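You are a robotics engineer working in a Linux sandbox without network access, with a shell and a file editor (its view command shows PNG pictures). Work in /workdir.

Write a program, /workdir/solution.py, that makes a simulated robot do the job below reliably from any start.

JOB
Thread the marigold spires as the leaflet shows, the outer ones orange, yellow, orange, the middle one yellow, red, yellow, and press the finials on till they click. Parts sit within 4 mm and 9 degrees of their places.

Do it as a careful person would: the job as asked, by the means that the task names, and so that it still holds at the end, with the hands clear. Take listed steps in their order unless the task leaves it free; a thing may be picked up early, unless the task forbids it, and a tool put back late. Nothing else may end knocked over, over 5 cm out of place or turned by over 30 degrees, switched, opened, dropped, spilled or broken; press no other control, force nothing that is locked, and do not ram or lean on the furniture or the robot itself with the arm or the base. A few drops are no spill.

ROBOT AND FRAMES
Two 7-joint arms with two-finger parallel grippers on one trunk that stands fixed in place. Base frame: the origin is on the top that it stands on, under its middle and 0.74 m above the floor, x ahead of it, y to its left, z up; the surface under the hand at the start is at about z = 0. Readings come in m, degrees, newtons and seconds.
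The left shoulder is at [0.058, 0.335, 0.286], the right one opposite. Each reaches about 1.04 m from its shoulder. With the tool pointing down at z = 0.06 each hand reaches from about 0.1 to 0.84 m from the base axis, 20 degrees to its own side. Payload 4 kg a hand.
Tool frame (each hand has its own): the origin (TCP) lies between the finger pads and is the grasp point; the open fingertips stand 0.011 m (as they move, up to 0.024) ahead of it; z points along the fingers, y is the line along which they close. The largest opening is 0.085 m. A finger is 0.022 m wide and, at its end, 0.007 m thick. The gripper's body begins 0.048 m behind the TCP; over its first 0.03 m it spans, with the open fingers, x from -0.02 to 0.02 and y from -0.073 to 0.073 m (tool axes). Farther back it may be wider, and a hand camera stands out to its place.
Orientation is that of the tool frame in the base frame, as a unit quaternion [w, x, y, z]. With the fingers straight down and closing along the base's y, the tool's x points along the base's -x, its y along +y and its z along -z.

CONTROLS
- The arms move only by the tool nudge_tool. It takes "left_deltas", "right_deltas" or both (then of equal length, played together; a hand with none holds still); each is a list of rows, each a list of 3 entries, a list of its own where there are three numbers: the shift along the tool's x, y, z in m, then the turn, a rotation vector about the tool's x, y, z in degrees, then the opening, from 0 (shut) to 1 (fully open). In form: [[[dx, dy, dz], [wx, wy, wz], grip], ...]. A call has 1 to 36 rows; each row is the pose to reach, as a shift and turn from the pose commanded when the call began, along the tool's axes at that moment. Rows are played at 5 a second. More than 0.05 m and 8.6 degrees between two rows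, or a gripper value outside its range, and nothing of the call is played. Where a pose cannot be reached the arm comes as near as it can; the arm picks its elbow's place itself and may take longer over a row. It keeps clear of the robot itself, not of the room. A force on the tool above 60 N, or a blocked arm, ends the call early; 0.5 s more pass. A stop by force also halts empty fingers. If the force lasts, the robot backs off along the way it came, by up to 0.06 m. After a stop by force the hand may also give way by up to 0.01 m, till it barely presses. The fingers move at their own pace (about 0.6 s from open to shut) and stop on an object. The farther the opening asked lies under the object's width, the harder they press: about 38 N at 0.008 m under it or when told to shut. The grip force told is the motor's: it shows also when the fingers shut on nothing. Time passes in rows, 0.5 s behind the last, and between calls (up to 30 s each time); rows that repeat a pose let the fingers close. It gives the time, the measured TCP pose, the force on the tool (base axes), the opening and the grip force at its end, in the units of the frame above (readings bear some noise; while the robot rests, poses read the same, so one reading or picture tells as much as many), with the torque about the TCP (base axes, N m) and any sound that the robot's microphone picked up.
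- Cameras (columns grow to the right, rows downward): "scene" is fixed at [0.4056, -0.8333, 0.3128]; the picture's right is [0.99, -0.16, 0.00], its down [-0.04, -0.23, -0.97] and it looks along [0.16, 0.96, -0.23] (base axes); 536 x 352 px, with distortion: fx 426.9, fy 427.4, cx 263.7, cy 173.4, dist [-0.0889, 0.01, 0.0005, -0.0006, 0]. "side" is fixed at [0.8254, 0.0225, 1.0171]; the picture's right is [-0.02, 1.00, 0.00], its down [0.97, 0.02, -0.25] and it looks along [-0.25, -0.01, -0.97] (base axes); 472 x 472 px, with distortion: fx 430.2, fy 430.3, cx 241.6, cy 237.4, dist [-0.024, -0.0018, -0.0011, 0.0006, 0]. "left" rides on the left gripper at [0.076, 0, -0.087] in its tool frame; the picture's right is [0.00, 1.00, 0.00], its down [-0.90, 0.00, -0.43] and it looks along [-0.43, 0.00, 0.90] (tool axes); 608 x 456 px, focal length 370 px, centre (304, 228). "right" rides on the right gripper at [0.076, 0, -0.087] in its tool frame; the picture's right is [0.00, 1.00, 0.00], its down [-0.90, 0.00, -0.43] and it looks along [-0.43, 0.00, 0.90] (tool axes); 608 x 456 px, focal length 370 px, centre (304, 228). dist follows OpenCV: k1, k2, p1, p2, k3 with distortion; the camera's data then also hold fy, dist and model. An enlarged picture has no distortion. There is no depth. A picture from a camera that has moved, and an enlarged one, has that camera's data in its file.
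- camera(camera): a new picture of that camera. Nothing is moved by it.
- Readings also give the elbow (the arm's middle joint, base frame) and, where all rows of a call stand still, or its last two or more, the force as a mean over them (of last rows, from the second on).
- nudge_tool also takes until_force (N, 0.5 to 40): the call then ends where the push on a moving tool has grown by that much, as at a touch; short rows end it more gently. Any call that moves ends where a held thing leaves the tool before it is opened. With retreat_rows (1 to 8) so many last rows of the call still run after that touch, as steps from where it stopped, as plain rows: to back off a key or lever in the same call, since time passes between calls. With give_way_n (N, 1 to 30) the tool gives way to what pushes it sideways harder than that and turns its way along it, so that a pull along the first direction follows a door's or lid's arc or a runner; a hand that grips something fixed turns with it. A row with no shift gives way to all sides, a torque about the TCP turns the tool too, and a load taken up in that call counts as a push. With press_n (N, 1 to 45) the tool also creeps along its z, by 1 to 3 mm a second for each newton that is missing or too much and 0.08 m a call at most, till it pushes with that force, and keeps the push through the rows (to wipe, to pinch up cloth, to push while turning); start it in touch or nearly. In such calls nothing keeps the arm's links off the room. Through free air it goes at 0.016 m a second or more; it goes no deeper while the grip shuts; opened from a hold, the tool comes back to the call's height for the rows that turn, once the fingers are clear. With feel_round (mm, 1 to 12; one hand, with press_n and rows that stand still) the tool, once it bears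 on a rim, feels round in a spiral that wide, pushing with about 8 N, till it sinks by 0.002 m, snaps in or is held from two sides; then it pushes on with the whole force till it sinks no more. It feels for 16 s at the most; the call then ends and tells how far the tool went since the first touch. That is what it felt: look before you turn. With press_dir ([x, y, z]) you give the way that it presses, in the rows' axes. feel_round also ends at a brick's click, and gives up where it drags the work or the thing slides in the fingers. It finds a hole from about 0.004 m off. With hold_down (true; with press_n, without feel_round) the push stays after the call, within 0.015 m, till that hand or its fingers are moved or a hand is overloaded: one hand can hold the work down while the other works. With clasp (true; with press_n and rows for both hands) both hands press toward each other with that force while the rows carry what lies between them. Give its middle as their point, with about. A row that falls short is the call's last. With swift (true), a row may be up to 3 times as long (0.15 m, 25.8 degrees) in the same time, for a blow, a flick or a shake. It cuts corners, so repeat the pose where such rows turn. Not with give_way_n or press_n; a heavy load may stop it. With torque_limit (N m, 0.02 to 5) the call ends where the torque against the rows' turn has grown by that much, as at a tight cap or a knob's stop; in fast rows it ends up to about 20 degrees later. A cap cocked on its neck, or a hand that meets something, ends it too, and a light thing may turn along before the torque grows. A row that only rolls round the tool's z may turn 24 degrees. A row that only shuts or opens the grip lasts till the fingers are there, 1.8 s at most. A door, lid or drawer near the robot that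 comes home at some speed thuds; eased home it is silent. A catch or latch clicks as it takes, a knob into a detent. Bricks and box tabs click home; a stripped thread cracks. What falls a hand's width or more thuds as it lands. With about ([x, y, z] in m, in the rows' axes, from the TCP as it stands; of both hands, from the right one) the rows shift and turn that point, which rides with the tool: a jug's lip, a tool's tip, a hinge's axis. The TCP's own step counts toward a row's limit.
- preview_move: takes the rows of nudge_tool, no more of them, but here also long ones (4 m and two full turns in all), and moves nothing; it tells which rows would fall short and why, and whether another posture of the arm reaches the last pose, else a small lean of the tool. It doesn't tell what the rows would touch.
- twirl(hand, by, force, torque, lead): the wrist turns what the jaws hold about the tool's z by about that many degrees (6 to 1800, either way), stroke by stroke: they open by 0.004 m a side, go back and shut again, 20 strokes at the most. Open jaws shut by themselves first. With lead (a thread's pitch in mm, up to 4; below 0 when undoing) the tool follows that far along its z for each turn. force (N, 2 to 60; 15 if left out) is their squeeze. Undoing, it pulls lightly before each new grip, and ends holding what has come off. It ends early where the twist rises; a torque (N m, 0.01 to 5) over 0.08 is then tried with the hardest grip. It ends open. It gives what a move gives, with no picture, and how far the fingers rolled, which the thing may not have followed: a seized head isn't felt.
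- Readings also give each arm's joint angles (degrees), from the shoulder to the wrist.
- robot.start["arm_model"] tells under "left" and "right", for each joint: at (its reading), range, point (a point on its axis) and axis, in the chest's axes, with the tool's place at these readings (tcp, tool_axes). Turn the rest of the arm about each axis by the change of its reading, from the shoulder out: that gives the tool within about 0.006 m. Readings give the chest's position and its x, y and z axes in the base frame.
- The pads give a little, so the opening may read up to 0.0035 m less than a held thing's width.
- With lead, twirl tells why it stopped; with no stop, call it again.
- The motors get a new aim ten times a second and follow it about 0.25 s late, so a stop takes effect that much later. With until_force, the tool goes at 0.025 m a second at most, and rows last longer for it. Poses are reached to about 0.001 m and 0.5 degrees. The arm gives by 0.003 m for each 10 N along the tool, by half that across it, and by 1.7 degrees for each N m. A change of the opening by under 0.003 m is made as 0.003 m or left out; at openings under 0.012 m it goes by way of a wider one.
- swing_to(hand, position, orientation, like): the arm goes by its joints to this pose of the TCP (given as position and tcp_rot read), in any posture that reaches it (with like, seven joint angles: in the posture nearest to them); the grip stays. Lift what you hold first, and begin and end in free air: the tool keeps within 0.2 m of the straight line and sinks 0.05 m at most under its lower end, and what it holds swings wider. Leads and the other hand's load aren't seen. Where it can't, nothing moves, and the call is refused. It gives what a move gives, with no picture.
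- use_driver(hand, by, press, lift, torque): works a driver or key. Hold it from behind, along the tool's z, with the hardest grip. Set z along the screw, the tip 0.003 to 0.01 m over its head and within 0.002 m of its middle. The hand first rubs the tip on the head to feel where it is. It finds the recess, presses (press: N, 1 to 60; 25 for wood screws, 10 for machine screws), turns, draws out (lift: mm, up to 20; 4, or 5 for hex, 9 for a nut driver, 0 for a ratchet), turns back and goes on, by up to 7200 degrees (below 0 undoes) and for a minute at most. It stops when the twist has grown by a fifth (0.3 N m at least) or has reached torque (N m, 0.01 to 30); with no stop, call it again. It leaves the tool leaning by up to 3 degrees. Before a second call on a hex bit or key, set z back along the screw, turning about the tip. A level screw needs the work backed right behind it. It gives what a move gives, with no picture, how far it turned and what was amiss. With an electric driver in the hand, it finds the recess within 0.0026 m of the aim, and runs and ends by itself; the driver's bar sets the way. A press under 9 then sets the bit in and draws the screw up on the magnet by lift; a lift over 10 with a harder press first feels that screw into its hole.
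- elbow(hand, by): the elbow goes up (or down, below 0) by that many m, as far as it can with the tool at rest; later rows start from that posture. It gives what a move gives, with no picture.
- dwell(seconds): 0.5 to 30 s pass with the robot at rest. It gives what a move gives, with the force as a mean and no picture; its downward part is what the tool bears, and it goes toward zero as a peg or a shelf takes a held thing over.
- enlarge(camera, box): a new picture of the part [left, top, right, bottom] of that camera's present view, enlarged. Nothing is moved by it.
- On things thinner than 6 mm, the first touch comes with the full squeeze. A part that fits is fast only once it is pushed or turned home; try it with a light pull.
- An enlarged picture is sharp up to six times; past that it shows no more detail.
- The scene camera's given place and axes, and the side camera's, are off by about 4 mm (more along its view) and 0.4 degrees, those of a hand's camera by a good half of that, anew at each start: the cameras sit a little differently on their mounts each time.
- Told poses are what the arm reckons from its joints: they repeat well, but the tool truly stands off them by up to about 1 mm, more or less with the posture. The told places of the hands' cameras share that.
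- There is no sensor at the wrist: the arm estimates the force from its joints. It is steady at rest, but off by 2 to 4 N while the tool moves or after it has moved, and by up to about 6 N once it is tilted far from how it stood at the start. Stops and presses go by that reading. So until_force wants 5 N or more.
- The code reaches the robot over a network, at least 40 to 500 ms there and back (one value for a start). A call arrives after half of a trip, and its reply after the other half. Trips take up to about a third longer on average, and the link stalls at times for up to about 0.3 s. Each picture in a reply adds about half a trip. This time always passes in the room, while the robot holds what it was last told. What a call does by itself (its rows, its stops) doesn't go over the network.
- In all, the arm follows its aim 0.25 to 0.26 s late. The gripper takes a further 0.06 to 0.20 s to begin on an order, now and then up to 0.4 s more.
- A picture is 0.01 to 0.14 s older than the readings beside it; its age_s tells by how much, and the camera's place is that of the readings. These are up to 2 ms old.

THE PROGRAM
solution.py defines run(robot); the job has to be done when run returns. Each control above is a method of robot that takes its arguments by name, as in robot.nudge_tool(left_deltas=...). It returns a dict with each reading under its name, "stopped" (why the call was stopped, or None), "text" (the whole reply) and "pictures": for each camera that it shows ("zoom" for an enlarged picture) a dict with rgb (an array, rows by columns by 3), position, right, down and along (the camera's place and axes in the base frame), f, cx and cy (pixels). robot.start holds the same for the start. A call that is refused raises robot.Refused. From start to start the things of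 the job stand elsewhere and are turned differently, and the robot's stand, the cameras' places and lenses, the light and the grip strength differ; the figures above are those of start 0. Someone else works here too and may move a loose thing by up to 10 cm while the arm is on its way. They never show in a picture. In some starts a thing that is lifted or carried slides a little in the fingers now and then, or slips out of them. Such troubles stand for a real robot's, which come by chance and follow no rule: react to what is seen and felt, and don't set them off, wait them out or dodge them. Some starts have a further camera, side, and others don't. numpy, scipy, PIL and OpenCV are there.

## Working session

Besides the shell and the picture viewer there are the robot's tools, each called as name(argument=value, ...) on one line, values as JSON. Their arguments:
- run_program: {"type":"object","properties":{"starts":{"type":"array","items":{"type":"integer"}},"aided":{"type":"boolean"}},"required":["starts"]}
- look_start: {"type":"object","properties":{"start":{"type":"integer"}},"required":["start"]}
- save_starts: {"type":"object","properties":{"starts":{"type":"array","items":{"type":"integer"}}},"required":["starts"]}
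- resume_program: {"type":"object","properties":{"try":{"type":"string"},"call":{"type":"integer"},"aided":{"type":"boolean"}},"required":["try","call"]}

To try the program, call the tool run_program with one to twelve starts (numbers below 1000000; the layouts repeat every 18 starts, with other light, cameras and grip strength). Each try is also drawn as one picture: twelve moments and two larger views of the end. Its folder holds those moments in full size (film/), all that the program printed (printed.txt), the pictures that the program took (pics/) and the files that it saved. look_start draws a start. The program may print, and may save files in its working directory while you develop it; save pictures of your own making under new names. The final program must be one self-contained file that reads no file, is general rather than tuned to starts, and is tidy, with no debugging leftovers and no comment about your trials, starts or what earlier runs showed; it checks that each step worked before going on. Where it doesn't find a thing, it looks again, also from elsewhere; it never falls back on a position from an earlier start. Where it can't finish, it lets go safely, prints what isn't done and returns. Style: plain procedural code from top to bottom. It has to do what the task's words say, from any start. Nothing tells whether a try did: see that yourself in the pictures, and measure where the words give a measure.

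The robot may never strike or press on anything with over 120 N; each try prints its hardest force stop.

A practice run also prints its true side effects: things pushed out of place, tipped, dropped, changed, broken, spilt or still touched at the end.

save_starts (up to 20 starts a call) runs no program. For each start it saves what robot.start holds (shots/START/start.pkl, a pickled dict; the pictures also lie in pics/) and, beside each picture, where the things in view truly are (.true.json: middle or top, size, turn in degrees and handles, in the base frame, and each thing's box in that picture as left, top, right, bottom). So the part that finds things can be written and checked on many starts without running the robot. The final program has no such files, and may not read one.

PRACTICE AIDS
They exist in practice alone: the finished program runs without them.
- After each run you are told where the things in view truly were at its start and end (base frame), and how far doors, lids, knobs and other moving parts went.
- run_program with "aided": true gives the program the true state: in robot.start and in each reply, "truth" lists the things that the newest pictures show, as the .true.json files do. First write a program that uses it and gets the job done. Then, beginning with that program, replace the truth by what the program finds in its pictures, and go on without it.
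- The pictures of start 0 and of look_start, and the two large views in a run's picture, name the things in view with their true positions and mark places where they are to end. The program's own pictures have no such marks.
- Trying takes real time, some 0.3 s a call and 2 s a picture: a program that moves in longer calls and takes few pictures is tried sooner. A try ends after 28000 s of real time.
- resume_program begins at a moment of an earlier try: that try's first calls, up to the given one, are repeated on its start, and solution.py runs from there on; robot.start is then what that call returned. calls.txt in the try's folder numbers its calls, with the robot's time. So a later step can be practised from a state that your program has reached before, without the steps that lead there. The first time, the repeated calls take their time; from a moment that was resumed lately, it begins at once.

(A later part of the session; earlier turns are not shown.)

```bash
cd /workdir; ls; ls dev; cat dev/build.sh; cat dev/p0_head.py dev/p1_fit.py
```

```text
__pycache__
dev
pics
runs
shots
solution.py
start0
build.sh
cal.py
col.py
data.py
ev.sh
kin.py
leaf.png
lib.py
m1.png
m2.png
m3.png
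mont.py
p0_head.py
p1_fit.py
p2_bench.py
p3_plan.py
p4_move.py
p5_look.py
p6_job.py
picat.py
probe5.py
probelib.py
rep.py
t1.py
t2.py
t3.py
t4.py
t5.py
t6.py
truth.py
#!/bin/bash
# build.sh [final|survey|dev]
cd /workdir
if [ "$1" = final ]; then cat dev/p[0-9]_*.py | grep -v '# dev$' | python3 -c "
import sys,re
print(re.sub(r'\n{4,}','\n\n\n',sys.stdin.read()).rstrip())" > ${2:-solution.py}
else (cat dev/p[0-9]_*.py; echo "STAGE = '$1'") > solution.py; fi
python3 -m py_compile ${2:-solution.py} && wc -l ${2:-solution.py}
"""Thread three marigold spires as the leaflet shows and press their finials on.

The hand cameras survey the bench. Each part is then measured from close by, picked up,
measured again in the fingers, and lowered over its rod, which is sighted from two sides
just before. Lengths are in metres and angles in degrees. A tool pose is
(position, rotation matrix); a part's pose is its foot, the lower mouth of its bore, and
its axis, the direction from there to its top.
"""
import itertools
from types import SimpleNamespace

import cv2
import numpy as np
from scipy.spatial.transform import Rotation

UP = np.array([0.0, 0.0, 1.0])
HANDS = ("left", "right")

# The leaflet's steps, rod by rod.
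LAYERS = (("leaf", "leaf", "leaf"),
          ("orange", "yellow", "orange"),
          ("yellow", "red", "yellow"),
          ("orange", "yellow", "orange"),
          ("finial", "finial", "finial"))

# The kit. An outline lists (radius, height) along the edges that show in a picture. The pads take a part
# at the height grip_at, with the fingertips up to bite beyond it; slants are the angles between the
# fingers and the part's axis with which it can go onto a rod.
MAT = np.array([0.24, 0.24, 0.008])
PLINTH = np.array([0.25, 0.085, 0.028])
LEAFLET = np.array([0.42, 0.297])
LEAFLET_LEAN = 30.0
ROD_PITCH = 0.085
ROD_TIP = 0.150
MARIGOLD = dict(height=0.032, radius=0.0225, paint="green", outline=np.array([[5.47, 32], [2.82, 32]]) / 1000,
                grip_at=0.016, bite=0.011, least_bite=0.004, open=0.75, shut=0.43, slants=(0, 12, -12, 24, -24))
SHAPES = dict(
    orange=MARIGOLD, yellow=MARIGOLD, red=MARIGOLD,
    leaf=dict(height=0.016, radius=0.0275, paint="green", outline=np.array([[11.02, 16], [2.89, 16]]) / 1000,
              grip_at=0.006, bite=0.004, least_bite=0.0, open=0.86, shut=0.56, slants=(0, 12, -12, 24, -24)),
    finial=dict(height=0.042, radius=0.011, paint="brass",
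                outline=np.array([[9.4, 0], [9.4, 12.05], [5.9, 15], [10.87, 22], [10.45, 26.75], [3.9, 35],
                                  [1.45, 42]]) / 1000,
                grip_at=0.0235, bite=0.009, least_bite=0.004, open=0.42, shut=0.1, slants=(48, 60, 36, 72, 84)),
    rod=dict(paint="brass", outline=np.array([[2, -30], [2, -3], [0.8, 0]]) / 1000))

# The robot.
SIDES = dict(left=np.array([1, 1, 1]), right=np.array([1, -1, 1]))
SHOULDER = np.array([0.06, 0.335, 0.286])
UPPER_ARM, FOREARM, WRIST_TO_TCP = 0.4208, 0.3144, 0.3095
ELBOW_UP = [0, 30, 0, 90, 0, 60, 0]
FULL_OPENING = 0.085
CLEAR_OF_FINGERS = (np.arange(456)[:, None] < 280) | (np.abs(np.arange(608) - 304) < 94)

# The left hand's places (x, y, z, lean) for the survey; the right hand mirrors them. The first is its rest.
SURVEY = ((0.40, 0.46, 0.40, 0), (0.36, 0.22, 0.39, -5), (0.49, 0.13, 0.40, 0), (0.53, 0.36, 0.40, 0),
          (0.62, 0.13, 0.39, -25), (0.66, 0.27, 0.37, -45), (0.62, 0.42, 0.39, -25))
CELL = 0.0025


class Stuck(Exception):
    """The job cannot go on."""


def log(*words):  # dev
    with open("log.txt", "a") as file:  # dev
        print(*[np.round(w, 4).tolist() if isinstance(w, (float, np.ndarray, np.floating)) else w for w in words], file=file)  # dev


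# ---------------------------------------------------------------- geometry

def unit(v):
    return v / np.maximum(np.linalg.norm(v, axis=-1, keepdims=True), 1e-12)


def dot(a, b):
    return np.sum(a * b, axis=-1)


def angle(a, b):
    return np.degrees(np.arccos(np.clip(dot(unit(a), unit(b)), -1, 1)))


def turn(axis, degrees):
    return Rotation.from_rotvec(np.multiply.outer(np.radians(degrees), unit(axis))).as_matrix()


def turn_between(first, second):
    """The angle between orientations."""
    return np.degrees(Rotation.from_matrix(np.swapaxes(first, -1, -2) @ second).magnitude())


def align(a, b):
    """The smallest rotation that takes direction a to direction b."""
    return turn(np.cross(a, b) + 1e-9 * across(a)[0], angle(a, b))


def heading(degrees, from_up=90.0):
    """The direction of that azimuth which stands from_up degrees off the vertical."""
    return turn(UP, degrees) @ turn(np.array([0.0, 1, 0]), from_up) @ UP


def azimuth(direction):
    return np.degrees(np.arctan2(direction[1], direction[0]))


def across(axis):
    """Two unit vectors square to the axis and to each other."""
    first = unit(np.cross(axis, np.eye(3)[np.argmin(np.abs(axis))]))
    return first, np.cross(axis, first)


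def pointing_down(yaw, lean=0.0):
    """Tool axes with the fingers down, the camera facing yaw, and the camera's side lowered by lean."""
    return turn(UP, yaw) @ turn(np.array([0.0, -1, 0]), lean) @ np.diag([-1.0, 1, -1])


def middle(part):
    return part["foot"] + part["axis"] * SHAPES[part["kind"]]["height"] / 2


def in_tool(part, pose):
    return dict(part, foot=(part["foot"] - pose[0]) @ pose[1], axis=part["axis"] @ pose[1])


def in_base(part, pose):
    return dict(part, foot=pose[0] + pose[1] @ part["foot"], axis=pose[1] @ part["axis"])


def shifted(pose, shift):
    return pose[0] + shift, pose[1]


def box(centre, axes, size):
    return dict(centre=centre, axes=axes, half=np.asarray(size) / 2)


# ---------------------------------------------------------------- fitting shapes to pictures

def project(pic, points):
    rays = points - pic["position"]
    depth = np.maximum(rays @ pic["along"], 1e-4)
    return np.stack([pic["cx"] + pic["f"] * (rays @ pic["right"]) / depth,
                     pic["cy"] + pic["f"] * (rays @ pic["down"]) / depth], axis=-1)


def sight_lines(pic, pixels):
    pixels = np.asarray(pixels, float)
    return unit(pic["along"] + (pixels[..., :1] - pic["cx"]) / pic["f"] * pic["right"]
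                + (pixels[..., 1:] - pic["cy"]) / pic["f"] * pic["down"])


def on_level(pic, pixels, z):
    """Where the pixels' lines of sight meet the height z."""
    rays = sight_lines(pic, pixels)
    return pic["position"] + rays * (z - pic["position"][2]) / np.minimum(rays[..., 2:], -1e-3)


def pixel_size(pic, point):
    return (point - pic["position"]) @ pic["along"] / pic["f"]


def sample(image, pixels):
    """The image at a 2-d grid of pixels; zero outside it."""
    return cv2.remap(image, pixels.astype(np.float32), None, cv2.INTER_LINEAR)


def paints(pic):
    """Masks of the kit's colours."""
    hue, sat, value = cv2.split(cv2.cvtColor(cv2.GaussianBlur(pic["image"], (0, 0), 0.7) / 255,
                                             cv2.COLOR_RGB2HSV))
    hue = (hue + 60) % 360 - 60
    vivid = (sat > 0.8) & (value > 0.15)
    return dict(green=(hue > 58) & (hue < 170) & (sat > 0.15) & (value > 0.09),
                red=vivid & (hue > -20) & (hue < 10),
                orange=vivid & (hue >= 10) & (hue < 33),
                yellow=vivid & (hue >= 33) & (hue < 58),
                brass=(hue > 24) & (hue < 55) & (sat > 0.69) & (value > 0.06))


def contrast(pic, paint):
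    """Two channels: how much each pixel has of the paint (gleams and shade aside), and its brightness."""
    red, green, blue = cv2.split(cv2.GaussianBlur(pic["image"], (0, 0), 0.9))
    if paint == "brass":
        tint = 300 * (red - blue) / (red + 4)
    else:
        tint = 300 * np.clip((green - red) / (green + red + 8), -0.15, 0.1)
    return np.dstack([tint, 9 * np.sqrt(red + green + 10)])


def edges_of(outline, foot, axis, eye):
    """The visible edges of a turned shape, rims and flanks: points, tangents and outward directions."""
    first, second = across(axis)
    edges = []
    runs = unit(np.diff(outline, axis=0))
    runs = np.concatenate([[[1, 0]], runs, [[-1, 0]]])
    for (radius, height), before, after in zip(outline, runs, runs[1:]):
        if height > -0.02 and angle(before, after) > 25:
            around = np.linspace(0, 2 * np.pi, int(12 + 4000 * radius), endpoint=False)[:, None]
            spokes = np.cos(around) * first + np.sin(around) * second
            outward = (before + after)[1] * spokes - (before + after)[0] * axis
            edges.append((foot + height * axis + radius * spokes, np.cross(axis, spokes), unit(outward)))
    eye_height = (eye - foot) @ axis
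    toward = eye - foot - eye_height * axis
    for (r0, h0), (r1, h1) in zip(outline, outline[1:]):
        cosine = (r0 + (r1 - r0) / (h1 - h0) * (eye_height - h0)) / np.linalg.norm(toward)
        if abs(cosine) < 0.98:
            share = np.linspace(0.1, 0.9, int(4 + 900 * np.hypot(r1 - r0, h1 - h0)))[:, None]
            for side in (-1, 1):
                spoke = cosine * unit(toward) + side * np.sqrt(1 - cosine ** 2) * np.cross(axis, unit(toward))
                flank = (h1 - h0) * axis + (r1 - r0) * spoke
                edges.append((foot + h0 * axis + r0 * spoke + share * flank,
                              np.tile(unit(flank), (len(share), 1)), np.tile(spoke, (len(share), 1))))
    points, tangents, outward = (np.concatenate(column) for column in zip(*edges))
    reach = np.geomspace(0.0004, 0.04, 14)
    way = points[:, None] - foot + np.concatenate([reach, -reach])[:, None] * unit(eye - points)[:, None]
    heights = way @ axis
    radii = np.linalg.norm(way - heights[..., None] * axis, axis=-1)
    clear = radii > np.interp(heights, outline[:, 1], outline[:, 0], 0, 0) - 0.00005
    seen = clear[:, :len(reach)].all(axis=1)
    return points[seen], tangents[seen], (outward * clear.all(axis=1)[:, None])[seen]


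def rings_of(outline, foot, axis):
    """The edges of a hub's face, outer rim and bore; the rim has its outward directions."""
    first, second = across(axis)
    around = np.linspace(0, 2 * np.pi, 36, endpoint=False)[:, None]
    spokes = np.cos(around) * first + np.sin(around) * second
    points = np.concatenate([foot + height * axis + radius * spokes for radius, height in outline])
    return points, np.tile(np.cross(axis, spokes), (2, 1)), np.concatenate([0 * spokes, 0 * spokes])


def face_of(outline, foot, axis, eye):
    """Points that must show the shape's own colour."""
    if np.ptp(outline[:, 1]) == 0:
        return rings_of(outline, foot, axis)[0].reshape(2, -1, 3).mean(axis=0)
    heights = np.linspace(outline[0, 1], outline[-1, 1], 14)[1:-1, None]
    side = unit(np.cross(axis, eye - foot)) * np.interp(heights, outline[:, 1], outline[:, 0])
    return np.concatenate([foot + heights * axis + share * side for share in (-0.65, 0, 0.65)])


def edge_pixels(pic, outline, foot, axis):
    """Edge points, their pixels and their normals; on the silhouette, which is flagged, these point out."""
    if np.ptp(outline[:, 1]) == 0:
        points, tangents, outward = rings_of(outline, foot, axis)
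    else:
        points, tangents, outward = edges_of(outline, foot, axis, pic["position"])
    pixels = project(pic, points)
    normals = unit(project(pic, points + 1e-4 * tangents) - pixels)[:, ::-1] * [1, -1]
    facing = ((project(pic, points + 1e-4 * outward) - pixels) * normals).sum(axis=1)
    return points, pixels, normals * np.where(facing < 0, -1, 1)[:, None], outward.any(axis=1)


def edge_strength(slopes, outer):
    """From the two channels' slopes along the normals: a silhouette must lose its paint outward."""
    tint, bright = slopes[..., 0], slopes[..., 1]
    return np.where(outer, np.maximum(0.2 * np.abs(bright) - tint, 0), np.hypot(tint, bright))


def rough_fits(pic, shape, guesses, reach):
    """Slides each guessed pose over the picture; gives the poses that match, best first."""
    size = pixel_size(pic, guesses[0][0] + guesses[0][1] * shape["outline"][:, 1].mean())
    stride = max(1.3, 0.0005 / size)
    smooth = cv2.GaussianBlur(contrast(pic, shape["paint"]), (0, 0), 0.9 * stride)
    dx, dy = (cv2.Sobel(smooth, cv2.CV_32F, *order) * stride / 8 for order in ((1, 0), (0, 1)))
    paint = cv2.GaussianBlur(paints(pic)[shape["paint"]].astype(np.float32), (0, 0), stride)
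    steps = np.arange(-reach / size, reach / size + 1, 1.5 * stride)
    shifts = np.stack(np.meshgrid(steps, steps), axis=-1).reshape(-1, 1, 2)
    found = []
    for foot, axis in guesses:
        _, pixels, normals, outer = edge_pixels(pic, shape["outline"], foot, axis)
        pixels, normals, outer = (column[outer | ~outer.any()][::2] for column in (pixels, normals, outer))
        strength = edge_strength(sample(dx, pixels + shifts) * normals[:, :1]
                                 + sample(dy, pixels + shifts) * normals[:, 1:], outer)
        face = project(pic, face_of(shape["outline"], foot, axis, pic["position"]))
        score = (strength / (strength + 8)).mean(axis=1) + 0.3 * sample(paint, face + shifts).mean(axis=1)
        du, dv = shifts[score.argmax(), 0] * size
        found.append((score.max(), foot + du * pic["right"] + dv * pic["down"], axis))
    return [pose[1:] for pose in sorted(found, key=lambda pose: -pose[0])]


def edge_offsets(image, pixels, normals, outer, span):
    """For each edge point: how far off the picture's edge lies, and whether there is one."""
    step = max(0.5, span / 12)
    offsets = np.arange(-np.ceil(span / step) - 2, np.ceil(span / step) + 3) * step
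    strips = sample(image, pixels[:, None] + offsets[:, None] * normals[:, None])
    slope = edge_strength((strips[:, 2:] - strips[:, :-2]) / (2 * step), outer[:, None])
    before, here, after = slope[:, :-2], slope[:, 1:-1], slope[:, 2:]
    peaks = (here >= before) & (here > after) & (here > 1.5)
    merit = peaks * here * np.exp(-(offsets[2:-2] / span) ** 2)
    best = np.arange(len(pixels)), merit.argmax(axis=1)
    bend = np.minimum(before[best] - 2 * here[best] + after[best], -1e-6)
    offset = offsets[2:-2][best[1]] + step * (before[best] - after[best]) / (2 * bend)
    inside = (pixels > span + 3).all(axis=1) & (pixels < np.array(image.shape[1::-1]) - span - 4).all(axis=1)
    return offset, peaks[best] & inside


def fine_fit(pic, shape, foot, axis, tilt_free):
    """Pulls a pose onto the picture's edges. Gives foot, axis and the share of edges that agree."""
    outline = shape["outline"]
    image = contrast(pic, shape["paint"])
    lever = outline[:, 1].mean()
    start, start_axis = foot + lever * axis, axis
    centre = start
    size = pixel_size(pic, centre)
    prior = np.array([1 / 0.01] * 3 + [1 / np.radians(tilt_free)] * 3) * 0.7
    for share in (1.0, 0.8, 0.6, 0.4, 0.3, 0.2, 0.15, 0.15):
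        span = max(share * min(0.0025, 0.25 * outline[:, 0].max() + 0.0005) / size, 2.0 + share)
        points, pixels, normals, outer = edge_pixels(pic, outline, centre - lever * axis, axis)
        offset, found = edge_offsets(image, pixels, normals, outer, span)
        if share > 0.5 and outer.any():
            found &= outer
        moves = [np.eye(3)[i] for i in range(3)] + [np.cross(np.eye(3)[i], points - centre) for i in range(3)]
        gains = np.stack([((project(pic, points + 1e-5 * move) - pixels) * normals).sum(axis=1) / 1e-5
                          for move in moves], axis=1)
        drift = np.concatenate([centre - start, np.cross(start_axis, axis)])
        change = np.zeros(6)
        for width in (1.0, 0.5, 0.3, 0.2):
            weight = found / (1 + ((offset - gains @ change) / (width * span)) ** 2) / max(1, span / 5) ** 2
            change = np.linalg.solve(gains.T @ (gains * weight[:, None]) + np.diag(prior ** 2),
                                     gains.T @ (offset * weight) - prior ** 2 * drift)
        centre, axis = centre + change[:3], Rotation.from_rotvec(change[3:]).apply(axis)
    agree = found & (np.abs(offset - gains @ change) < max(1.0, 0.0002 / size))
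    return centre - lever * axis, axis, agree.mean()


def fit_shape(pic, shape, guesses, reach, tilt_free):
    """The shape's pose in the picture, within reach of one of the guesses; None if it isn't there.

    A ring tilted the other way about the line of sight looks the same, so the first guess settles near ties.
    """
    fits = [fine_fit(pic, shape, foot, axis, tilt_free)
            for foot, axis in rough_fits(pic, shape, guesses, reach)[:5]]
    foot, axis, agree = max(fits, key=lambda fit: fit[2] - 0.003 * min(angle(fit[1], guesses[0][1]), 45))
    face = project(pic, face_of(shape["outline"], foot, axis, pic["position"]))
    painted = sample(paints(pic)[shape["paint"]].astype(np.float32), face[None]).mean()
    log("   fit", foot, axis, "agree %.2f painted %.2f" % (agree, painted))  # dev
    if agree < 0.45 or painted < 0.3:
        return None
    return dict(foot=foot, axis=axis)
```

```bash
cd /workdir; cat dev/p2_bench.py dev/p3_plan.py
```

```text
# ---------------------------------------------------------------- reading the bench from several pictures

def colour_gains(pics):
    """Channel gains that give the bench's wood its usual colour."""
    pixels = np.concatenate([pic["rgb"][:280:4, ::4].reshape(-1, 3) for pic in pics]).astype(np.float32)
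    hue, sat, value = cv2.cvtColor(pixels[None] / 255, cv2.COLOR_RGB2HSV)[0].T
    wood = pixels[(hue > 22) & (hue < 50) & (sat > 0.38) & (sat < 0.75) & (value > 0.5) & (value < 0.98)]
    if len(wood) < 500:
        return np.ones(3)
    return np.array([1, 0.78, 0.48]) / np.median(wood / wood[:, :1], axis=0)


def map_cells(z):
    """The cells of a square map of the bench at one height."""
    steps = np.arange(-0.7, 0.7, CELL)
    x, y = np.meshgrid(0.5 + steps, steps)
    return np.dstack([x, y, np.full_like(x, z)])


def top_view(pics, z, trait):
    """How dark, reddish or pale (0 to 1) the map's cells are at one height, and which of them were seen."""
    cells, total = map_cells(z), 0
    for pic in pics:
        red, green, blue = cv2.split(pic["image"] + 1)
        field = dict(dark=(0.9 - green / np.percentile(green[:280], 70)) / 0.3,
                     reddish=(0.76 - green / red) / 0.12, pale=(blue / red - 0.53) / 0.17)[trait]
        layers = np.dstack([np.clip(field, 0, 1), np.ones_like(field)]) * CLEAR_OF_FINGERS[..., None]
        total = total + sample(layers.astype(np.float32), project(pic, cells))
    return total[..., 0] / (total[..., 1] + 0.05), total[..., 1] > 0.5


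def best_rectangle(field, size, yaws):
    """The rectangle of that size whose sides stand out most on the map: its contrast, middle and yaw."""
    cells, strip, found = map_cells(0), 6, []
    length, width = np.round(np.divide(size[:2], 2 * CELL)).astype(int)
    for yaw in yaws:
        spin = cv2.getRotationMatrix2D((len(field) / 2, len(field) / 2), float(yaw), 1)
        turned = cv2.warpAffine(field, spin, field.shape)
        sides = []
        for axis, half, window in ((1, length, (strip, 2 * width)), (0, width, (2 * length, strip))):
            mean = cv2.blur(turned, window)
            step = np.roll(mean, strip // 2, axis) - np.roll(mean, -strip // 2, axis)
            sides += [-np.roll(step, half, axis), np.roll(step, -half, axis)]
        score = np.min(sides, axis=0) + np.mean(sides, axis=0)
        _, best, _, pixel = cv2.minMaxLoc(score)
        column, row = cv2.invertAffineTransform(spin) @ [*pixel, 1] - 0.5 * turn(UP, yaw)[:2, :2].sum(axis=1)
        found.append((best, cells[0, 0] + CELL * np.array([column, row, 0]), yaw))
    return max(found, key=lambda rectangle: rectangle[0])


def spot_plinth(pics):
    contrast, centre, yaw = best_rectangle(top_view(pics, PLINTH[2], "reddish")[0], PLINTH, range(0, 180, 2))
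    log('plinth %.2f'%contrast,centre,yaw)  # dev
    return box(centre + UP * PLINTH[2] / 2, turn(UP, yaw), PLINTH) if contrast > 0.6 else None


def spot_mats(pics):
    field, mats = top_view(pics, MAT[2], "dark")[0], []
    for _ in range(2):
        contrast, centre, yaw = best_rectangle(field, MAT, range(0, 90, 2))
        log('mat %.2f'%contrast,centre,yaw)  # dev
        if contrast > 0.5:
            mats.append(box(centre + UP * MAT[2] / 2, turn(UP, yaw), MAT))
        field[np.linalg.norm(map_cells(0) - centre, axis=2) < 0.17] = 0
    return mats


def spot_leaflet(pics, plinth):
    """The pale leaflet that leans facing the plinth, as a box that takes in the struts behind it."""
    heights = (0.003, 0.035, 0.08, 0.13)
    maps = {z: np.dstack(top_view(pics, z, "pale")).astype(np.float32) for z in heights}
    maps = {z: cv2.blur(layers, (3, 3)) for z, layers in maps.items()}
    corner, half, back = map_cells(0)[0, 0], LEAFLET[0] / 2, np.tan(np.radians(LEAFLET_LEAN))
    edges = [[(x, 0.012, x, -0.012, heights[0]) for x in np.linspace(0.02 - half, half - 0.02, 12)]]
    edges += [[(side * (half - 0.012), z * back, side * (half + 0.012), z * back, z) for z in heights[1:]]
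              for side in (-1, 1)]
    offsets = np.dstack(np.meshgrid(np.arange(-0.3, 0.3, 0.005), np.arange(0.08, 0.45, 0.005), 0))
    found = []
    for yaw in range(0, 360, 2):
        axes = turn(UP, yaw)
        feet = plinth["centre"] * [1, 1, 0] + offsets @ axes.T
        contrasts = []
        for edge in edges:
            total = seen = 0
            for x_in, y_in, x_out, y_out, z in edge:
                inner, outer = (sample(maps[z], (feet + axes @ [x, y, 0] - corner)[..., :2] / CELL)
                                for x, y in ((x_in, y_in), (x_out, y_out)))
                both = inner[..., 1] * outer[..., 1] > 0.99
                total, seen = total + both * (inner[..., 0] - outer[..., 0]), seen + both
            contrasts.append((total + 0.2 * (len(edge) - seen)) / len(edge))
        score = np.min(contrasts, axis=0) + contrasts[0] + np.mean(contrasts[1:], axis=0)
        best = np.unravel_index(score.argmax(), score.shape)
        found.append((score[best], feet[best], yaw))
    score, foot, yaw = max(found, key=lambda leaflet: leaflet[0])
    log('leaflet %.2f/%.2f'%(score,max(f[0] for f in found if abs((f[2]-yaw+180)%360-180)>20)),foot,yaw)  # dev
    if score < 1.3:
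        return None
    axes = turn(UP, yaw) @ turn(np.array([-1.0, 0, 0]), LEAFLET_LEAN)
    size = np.array([LEAFLET[0], 0.2, LEAFLET[1]])
    return box(foot + axes @ (size * [0, 0.5, 0.5]), axes, size)


def disc(radius):
    steps = np.arange(-16, 17) * CELL
    return (np.hypot(*np.meshgrid(steps, steps)) <= radius).astype(np.uint8)


def spot_parts(pics, leaflet):
    """Loose parts: patches of a part's colour and size that the pictures show at the same place."""
    cells, normal, views = map_cells(0.02), leaflet["axes"][:, 1], []
    for pic in pics:
        rays = cells - pic["position"]
        share = ((leaflet["centre"] - pic["position"]) @ normal - leaflet["half"][1]) / (rays @ normal + 1e-9)
        hits = (pic["position"] + share[..., None] * rays - leaflet["centre"]) @ leaflet["axes"]
        hidden = (np.abs(hits) < leaflet["half"] + 0.01).all(axis=2) & (share > 0) & (share < 1.05)
        pixels = project(pic, cells)
        views.append((paints(pic), pixels, sample(CLEAR_OF_FINGERS.astype(np.float32), pixels) * ~hidden))
    sightings = np.maximum(sum(seen for _, _, seen in views), 2)
    spots = []
    for kind in ("orange", "yellow", "red", "leaf", "finial"):
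        paint = SHAPES[kind]["paint"] if kind in ("leaf", "finial") else kind
        patches = sum(cv2.morphologyEx(sample(masks[paint].astype(np.float32), pixels), cv2.MORPH_CLOSE, disc(0.005))
                      * seen for masks, pixels, seen in views) / sightings
        core, ring = disc(max(0.8 * SHAPES[kind]["radius"], 0.0125)), disc(0.04) - disc(0.031)
        score = cv2.GaussianBlur(cv2.filter2D(patches, -1, core / core.sum() - ring / ring.sum()), (0, 0), 1.5)
        peaks = (score > 0.5) & (score == cv2.dilate(score, disc(0.03)))
        for cell, value in zip(cells[peaks], score[peaks]):
            spots.append(dict(kind=kind, foot=cell * [1, 1, 0] + MAT[2] * UP, axis=UP, score=value))
    # Brass and yellow silk pass for each other; silk that fills a marigold's width comes first.
    parts = []
    for spot in sorted(spots, key=lambda spot: -spot["score"] if spot["kind"] != "finial" else -0.63):
        if all(np.linalg.norm(spot["foot"] - part["foot"]) > 0.026 for part in parts):
            parts.append(spot)
    return parts


# ---------------------------------------------------------------- room for the hand, reach of the arm

def fingertip(opening):
    """How far the fingertips stand ahead of the TCP."""
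    return np.interp(opening, [0.25, 0.36, 0.56, 0.76, 1], [0.0237, 0.0234, 0.0211, 0.0174, 0.0108])


def finger_corners(opening):
    return np.array([[x, side * (opening * FULL_OPENING / 2 + y), fingertip(opening)]
                     for x in (-0.011, 0, 0.011) for y in (0, 0.007) for side in (-1, 1)])


def hand_balls(opening):
    """Balls (x, y, z, radius) in tool axes that cover the fingers, the hand, its camera and the wrist."""
    gap, tip = opening * FULL_OPENING / 2, fingertip(opening)
    half = [(x, gap + 0.0035, tip - back, 0.004) for x in (-0.0075, 0.0075) for back in (0.0035, 0.014, 0.026)]
    half += [(0, gap + 0.004, tip - 0.022, 0.011), (0, gap + 0.008, tip - 0.042, 0.014),
             (0, gap + 0.019, tip - 0.06, 0.015), (0, 0.052, -0.066 - 0.02 * opening, 0.017),
             (0, 0.018, -0.068, 0.022), (0.055, 0.025, -0.147, 0.028)]
    centre = [(0.076, 0, -0.087, 0.025), (0.05, 0, -0.1, 0.02), (-0.035, 0, -0.09, 0.025), (0, 0, -0.11, 0.042)]
    centre += [(0, 0, -back, 0.048) for back in (0.15, 0.19, 0.23, 0.27, 0.31)]
    return np.concatenate([half, np.multiply(half, [1, -1, 1, 1]), centre])


def box_distance(points, block):
    beyond = np.abs((points - block["centre"]) @ block["axes"]) - block["half"]
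    return np.linalg.norm(np.maximum(beyond, 0), axis=-1) + np.minimum(beyond.max(axis=-1), 0)


def cylinder_distance(points, foot, axis, radius, height):
    along = (points - foot) @ axis
    sideways = np.linalg.norm(points - foot - along[..., None] * axis, axis=-1) - radius
    endways = np.abs(along - height / 2) - height / 2
    return np.hypot(np.maximum(sideways, 0), np.maximum(endways, 0)) + np.minimum(np.maximum(sideways, endways), 0)


def floor_at(job, points):
    """The height of what lies under the points: bench, mat or plinth."""
    height = np.zeros(points.shape[:-1])
    for slab in job.mats + [job.plinth]:
        over = (np.abs((points - slab["centre"]) @ slab["axes"]) < slab["half"] + 0.003)[..., :2].all(axis=-1)
        height = np.maximum(height, over * 2 * slab["half"][2])
    return height


def stack_top(rod):
    return PLINTH[2] + sum(SHAPES[kind]["height"] for kind in rod["parts"])


def cylinders(job, ignore):
    """The loose parts, the spires and the robot's own posts as (foot, axis, radius, height)."""
    found = [(SHOULDER * side * [1, 1, 0], UP, 0.06, 0.33) for side in SIDES.values()]
    found.append((np.zeros(3), UP, 0.05, 1.0))
    for part in job.parts:
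        shape = SHAPES[part["kind"]]
        if part is not ignore:
            radius = shape["radius"] if part.get("measured") else max(shape["radius"] + 0.002, 0.022)
            found.append((part["foot"], part["axis"], radius, shape["height"]))
    for rod in job.rods:
        if rod is not ignore:
            base = rod["tip"] * [1, 1, 0]
            found.append((base, UP, 0.0275, min(stack_top(rod), 0.14)))
            found.append((base, UP, 0.012, 0.184) if "finial" in rod["parts"] else (base, UP, 0.005, ROD_TIP))
    return found


def arm_posture(hand, places, rotations):
    """With the elbow up: how much of its range the arm uses (1 is all of it), its elbows and its wrists."""
    fingers, shoulder = rotations[:, :, 2], SHOULDER * SIDES[hand]
    wrists = places - WRIST_TO_TCP * fingers
    span, outward = np.linalg.norm(wrists - shoulder, axis=1), unit(wrists - shoulder)
    hinge = unit(np.cross(UP, outward))
    along = np.minimum((UPPER_ARM ** 2 - FOREARM ** 2 + span ** 2) / (2 * span), UPPER_ARM)[:, None]
    elbows = shoulder + along * outward + np.sqrt(UPPER_ARM ** 2 - along ** 2) * np.cross(outward, hinge)
    wrist_hinge = unit(np.cross(wrists - elbows, fingers))
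    uses = [np.abs(span - 0.495) / 0.232, angle(wrists - elbows, fingers) / 113,
            angle(hinge, wrist_hinge) / 135, angle(-rotations[:, :, 1], wrist_hinge) / 163]
    return np.max(uses, axis=0), elbows, wrists


def room_and_strain(job, hand, poses, opening, ignore=None, held=None):
    """For each pose: the least distance of hand, forearm and load from anything, and the arm's use of its range."""
    places, rotations = (np.array(column) for column in zip(*poses))
    strain, elbows, wrists = arm_posture(hand, places, rotations)
    balls = hand_balls(opening)
    if held is not None:
        balls = np.vstack([balls, [*middle(held), 0.024]])
    forearm = wrists[:, None] + np.array([0.2, 0.4, 0.6])[:, None] * (elbows - wrists)[:, None]
    points = np.concatenate([places[:, None] + np.einsum("nij,bj->nbi", rotations, balls[:, :3]), forearm], axis=1)
    radii = np.concatenate([balls[:, 3], [0.05] * 3])
    behind_fingers = np.concatenate([balls[:, 2] < -0.03, [True] * 3])
    distances = [np.where(behind_fingers, points[..., 2] - MAT[2], 1), box_distance(points, job.plinth),
                 box_distance(points, job.leaflet) - 0.012]
    distances += [cylinder_distance(points, *cylinder) for cylinder in cylinders(job, ignore)]
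    return (np.min(distances, axis=0) - radii).min(axis=1), strain


def awkwardness(job, hand, poses, opening, ignore=None):
    """A cost for each pose that grows as room or range run short, and is infinite where they are used up."""
    room, strain = room_and_strain(job, hand, poses, opening, ignore)
    cost = 4 * np.clip(1 - room / 0.025, 0, 1) ** 2 + 3 * np.clip(strain / 0.25 - 3, 0, 1) ** 2
    return np.where((room > 0.002) & (strain < 1), cost, np.inf)


# ---------------------------------------------------------------- choosing grasps and ways

def grasp_poses(job, part, rotations):
    """For each orientation the deepest grasp whose fingertips clear the floor, and its bite (-1 for none)."""
    shape = SHAPES[part["kind"]]
    closed = 2 * shape["radius"] / FULL_OPENING
    corners = np.concatenate([finger_corners(shape["open"]), finger_corners(closed)])
    bites = np.arange(shape["bite"], shape["least_bite"] - 0.0031, -0.0005)
    toward_low_corner = 0.008 * rotations[:, 2, :1] * rotations[:, :, 0]
    places = ((part["foot"] + shape["grip_at"] * part["axis"] + toward_low_corner)[:, None]
              + (bites - fingertip(closed))[:, None] * rotations[:, None, :, 2])
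    tips = places[:, :, None] + np.einsum("nij,cj->nci", rotations, corners)[:, None]
    clear = (tips[..., 2] > floor_at(job, tips) + 0.0015).all(axis=2)
    deepest = clear.argmax(axis=1)
    poses = list(zip(places[np.arange(len(places)), deepest], rotations))
    return poses, np.where(clear.any(axis=1), bites[deepest], -1)


def backed_off(pose, distance=0.05):
    return shifted(pose, -distance * pose[1][:, 2])


def holding_at(held, rotation, foot, axis=UP):
    """The tool pose next to that orientation which puts the held part at this foot and axis."""
    rotation = align(rotation @ held["axis"], axis) @ rotation
    return foot - rotation @ held["foot"], rotation


def rod_poses(held, rod, rotation):
    """The poses at a rod: two from which it is sighted, one just over its tip and one to let go in."""
    over = holding_at(held, rotation, rod["tip"] + 0.007 * UP)
    rise, aside = (0.01, 0.025) if held["kind"] == "finial" else (0.028, 0.05)
    looks = [shifted(over, rise * UP + side * aside * over[1][:, 1]) for side in (1, -1)]
    sink = min(ROD_TIP + 0.005 - stack_top(rod), over[0][2] - (ROD_TIP - 0.042))
    return looks + [over, shifted(over, -sink * UP)]


def placings(job, hand, held, rod):
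    """The orientations in which this hand can put the held part on the rod, as (cost, orientation), best first."""
    rotations = pointing_down(np.arange(0, 360, 12))
    poses = [pose for rotation in rotations for pose in rod_poses(held, rod, rotation)]
    costs = awkwardness(job, hand, poses, SHAPES[held["kind"]]["open"], rod).reshape(-1, 4).max(axis=1)
    return [(costs[i], poses[4 * i][1]) for i in np.argsort(costs) if np.isfinite(costs[i])]


def grasps(job, part, rod):
    """The ways to take the part, best first. One that isn't direct only serves to lay the part down anew."""
    shape = SHAPES[part["kind"]]
    frame = align(UP, part["axis"])
    found = []
    for slant in range(-60, 181, 12):
        rotations = frame @ pointing_down(azimuth(part["axis"]) + np.arange(0, 360, 7.5), slant)
        rotations = rotations[rotations[:, 2, 2] < -0.6]
        if len(rotations) == 0:
            continue
        poses, bites = grasp_poses(job, part, rotations)
        stages = [stage for pose in poses for stage in (pose, backed_off(pose), shifted(pose, 0.04 * UP))]
        for hand in HANDS:
            costs = awkwardness(job, hand, stages, shape["open"], part).reshape(-1, 3).max(axis=1)
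            costs += 400 * (shape["bite"] - bites) + 8 * np.abs(rotations[:, 2, 1]) + 2 * (hand != job.hand)
            costs += turn_between(pose_of(job, hand)[1], rotations) / 150
            for failed in part.get("failed", []):
                costs += 20 * (turn_between(failed, rotations) < 20)
            usable = np.flatnonzero(np.isfinite(costs) & (bites > -1))
            onward = []
            if len(usable) and slant in shape["slants"]:
                onward = placings(job, hand, in_tool(part, poses[usable[0]]), rod)
            for i in usable:
                direct = bool(onward) and bites[i] > shape["least_bite"] - 0.0001
                extra = onward[0][0] + shape["slants"].index(slant) if direct else 16 + 8 * rotations[i, 2, 2] + 8
                found.append(dict(cost=costs[i] + extra, hand=hand, pose=poses[i], direct=direct, slant=slant))
    return sorted(found, key=lambda grasp: grasp["cost"])


def sweep(start, goal, windings=0, step=0.044):
    """Poses from start to goal along a line, turning about the vertical and tilting evenly."""
    spin = (azimuth(goal[1][:, 1]) - azimuth(start[1][:, 1]) + 180) % 360 - 180 + 360 * windings
    tilt = Rotation.from_matrix(turn(UP, -spin) @ goal[1] @ start[1].T).as_rotvec()
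    count = max(np.linalg.norm(goal[0] - start[0]) / step, (abs(spin) + np.degrees(np.linalg.norm(tilt))) / 7.6)
    shares = np.linspace(0, 1, int(count) + 2)[1:]
    rotations = turn(UP, spin * shares) @ Rotation.from_rotvec(shares[:, None] * tilt).as_matrix() @ start[1]
    return list(zip(start[0] + shares[:, None] * (goal[0] - start[0]), rotations))


def routes(job, hand, goal, ignore):
    """Yields free ways to the goal, lowest first: up, across and down, if need be by way of a roomy place."""
    start, load = pose_of(job, hand), (job.grip[hand], ignore, job.held if hand == job.hand else None)
    room, strain = room_and_strain(job, hand, [start, goal], *load)
    least_room, most_strain = min(room.min() - 0.002, 0.004), max(strain.max() + 0.02, 1.02)
    heights = np.unique(np.maximum([0.05, 0.1, 0.16, 0.22, 0.28, 0.34, 0.4], min(start[0][2], goal[0][2])))
    roomy = np.array([0.5, 0.25, 0.36]) * SIDES[hand], pointing_down(180)
    for detour, height in itertools.product(([], [roomy]), heights):
        first, last = (shifted(pose, max(height - pose[0][2], 0) * UP) for pose in (start, goal))
        stops = [first] + detour + [last]
        for windings in itertools.product((0, 1, -1), repeat=len(stops) - 1):
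            legs = [(start, first, 0), *zip(stops, stops[1:], windings), (last, goal, 0)]
            climb, *crossing, drop = (sweep(*leg, step=0.02) for leg in legs)
            poses = climb + sum(crossing, []) + drop
            if arm_posture(hand, *map(np.array, zip(*poses)))[0].max() > most_strain:
                continue
            room = room_and_strain(job, hand, poses, *load)[0]
            on_the_way = room[len(climb) - 1:-len(drop)]
            if room.min() > least_room and on_the_way.min() > min(on_the_way[0], on_the_way[-1], 0.022) - 0.002:
                yield [pose for leg in legs if leg[0][0][2] != leg[1][0][2] or leg[0][1] is not leg[1][1]
                       for pose in sweep(*leg) + [leg[1]]] or sweep(start, goal)
```

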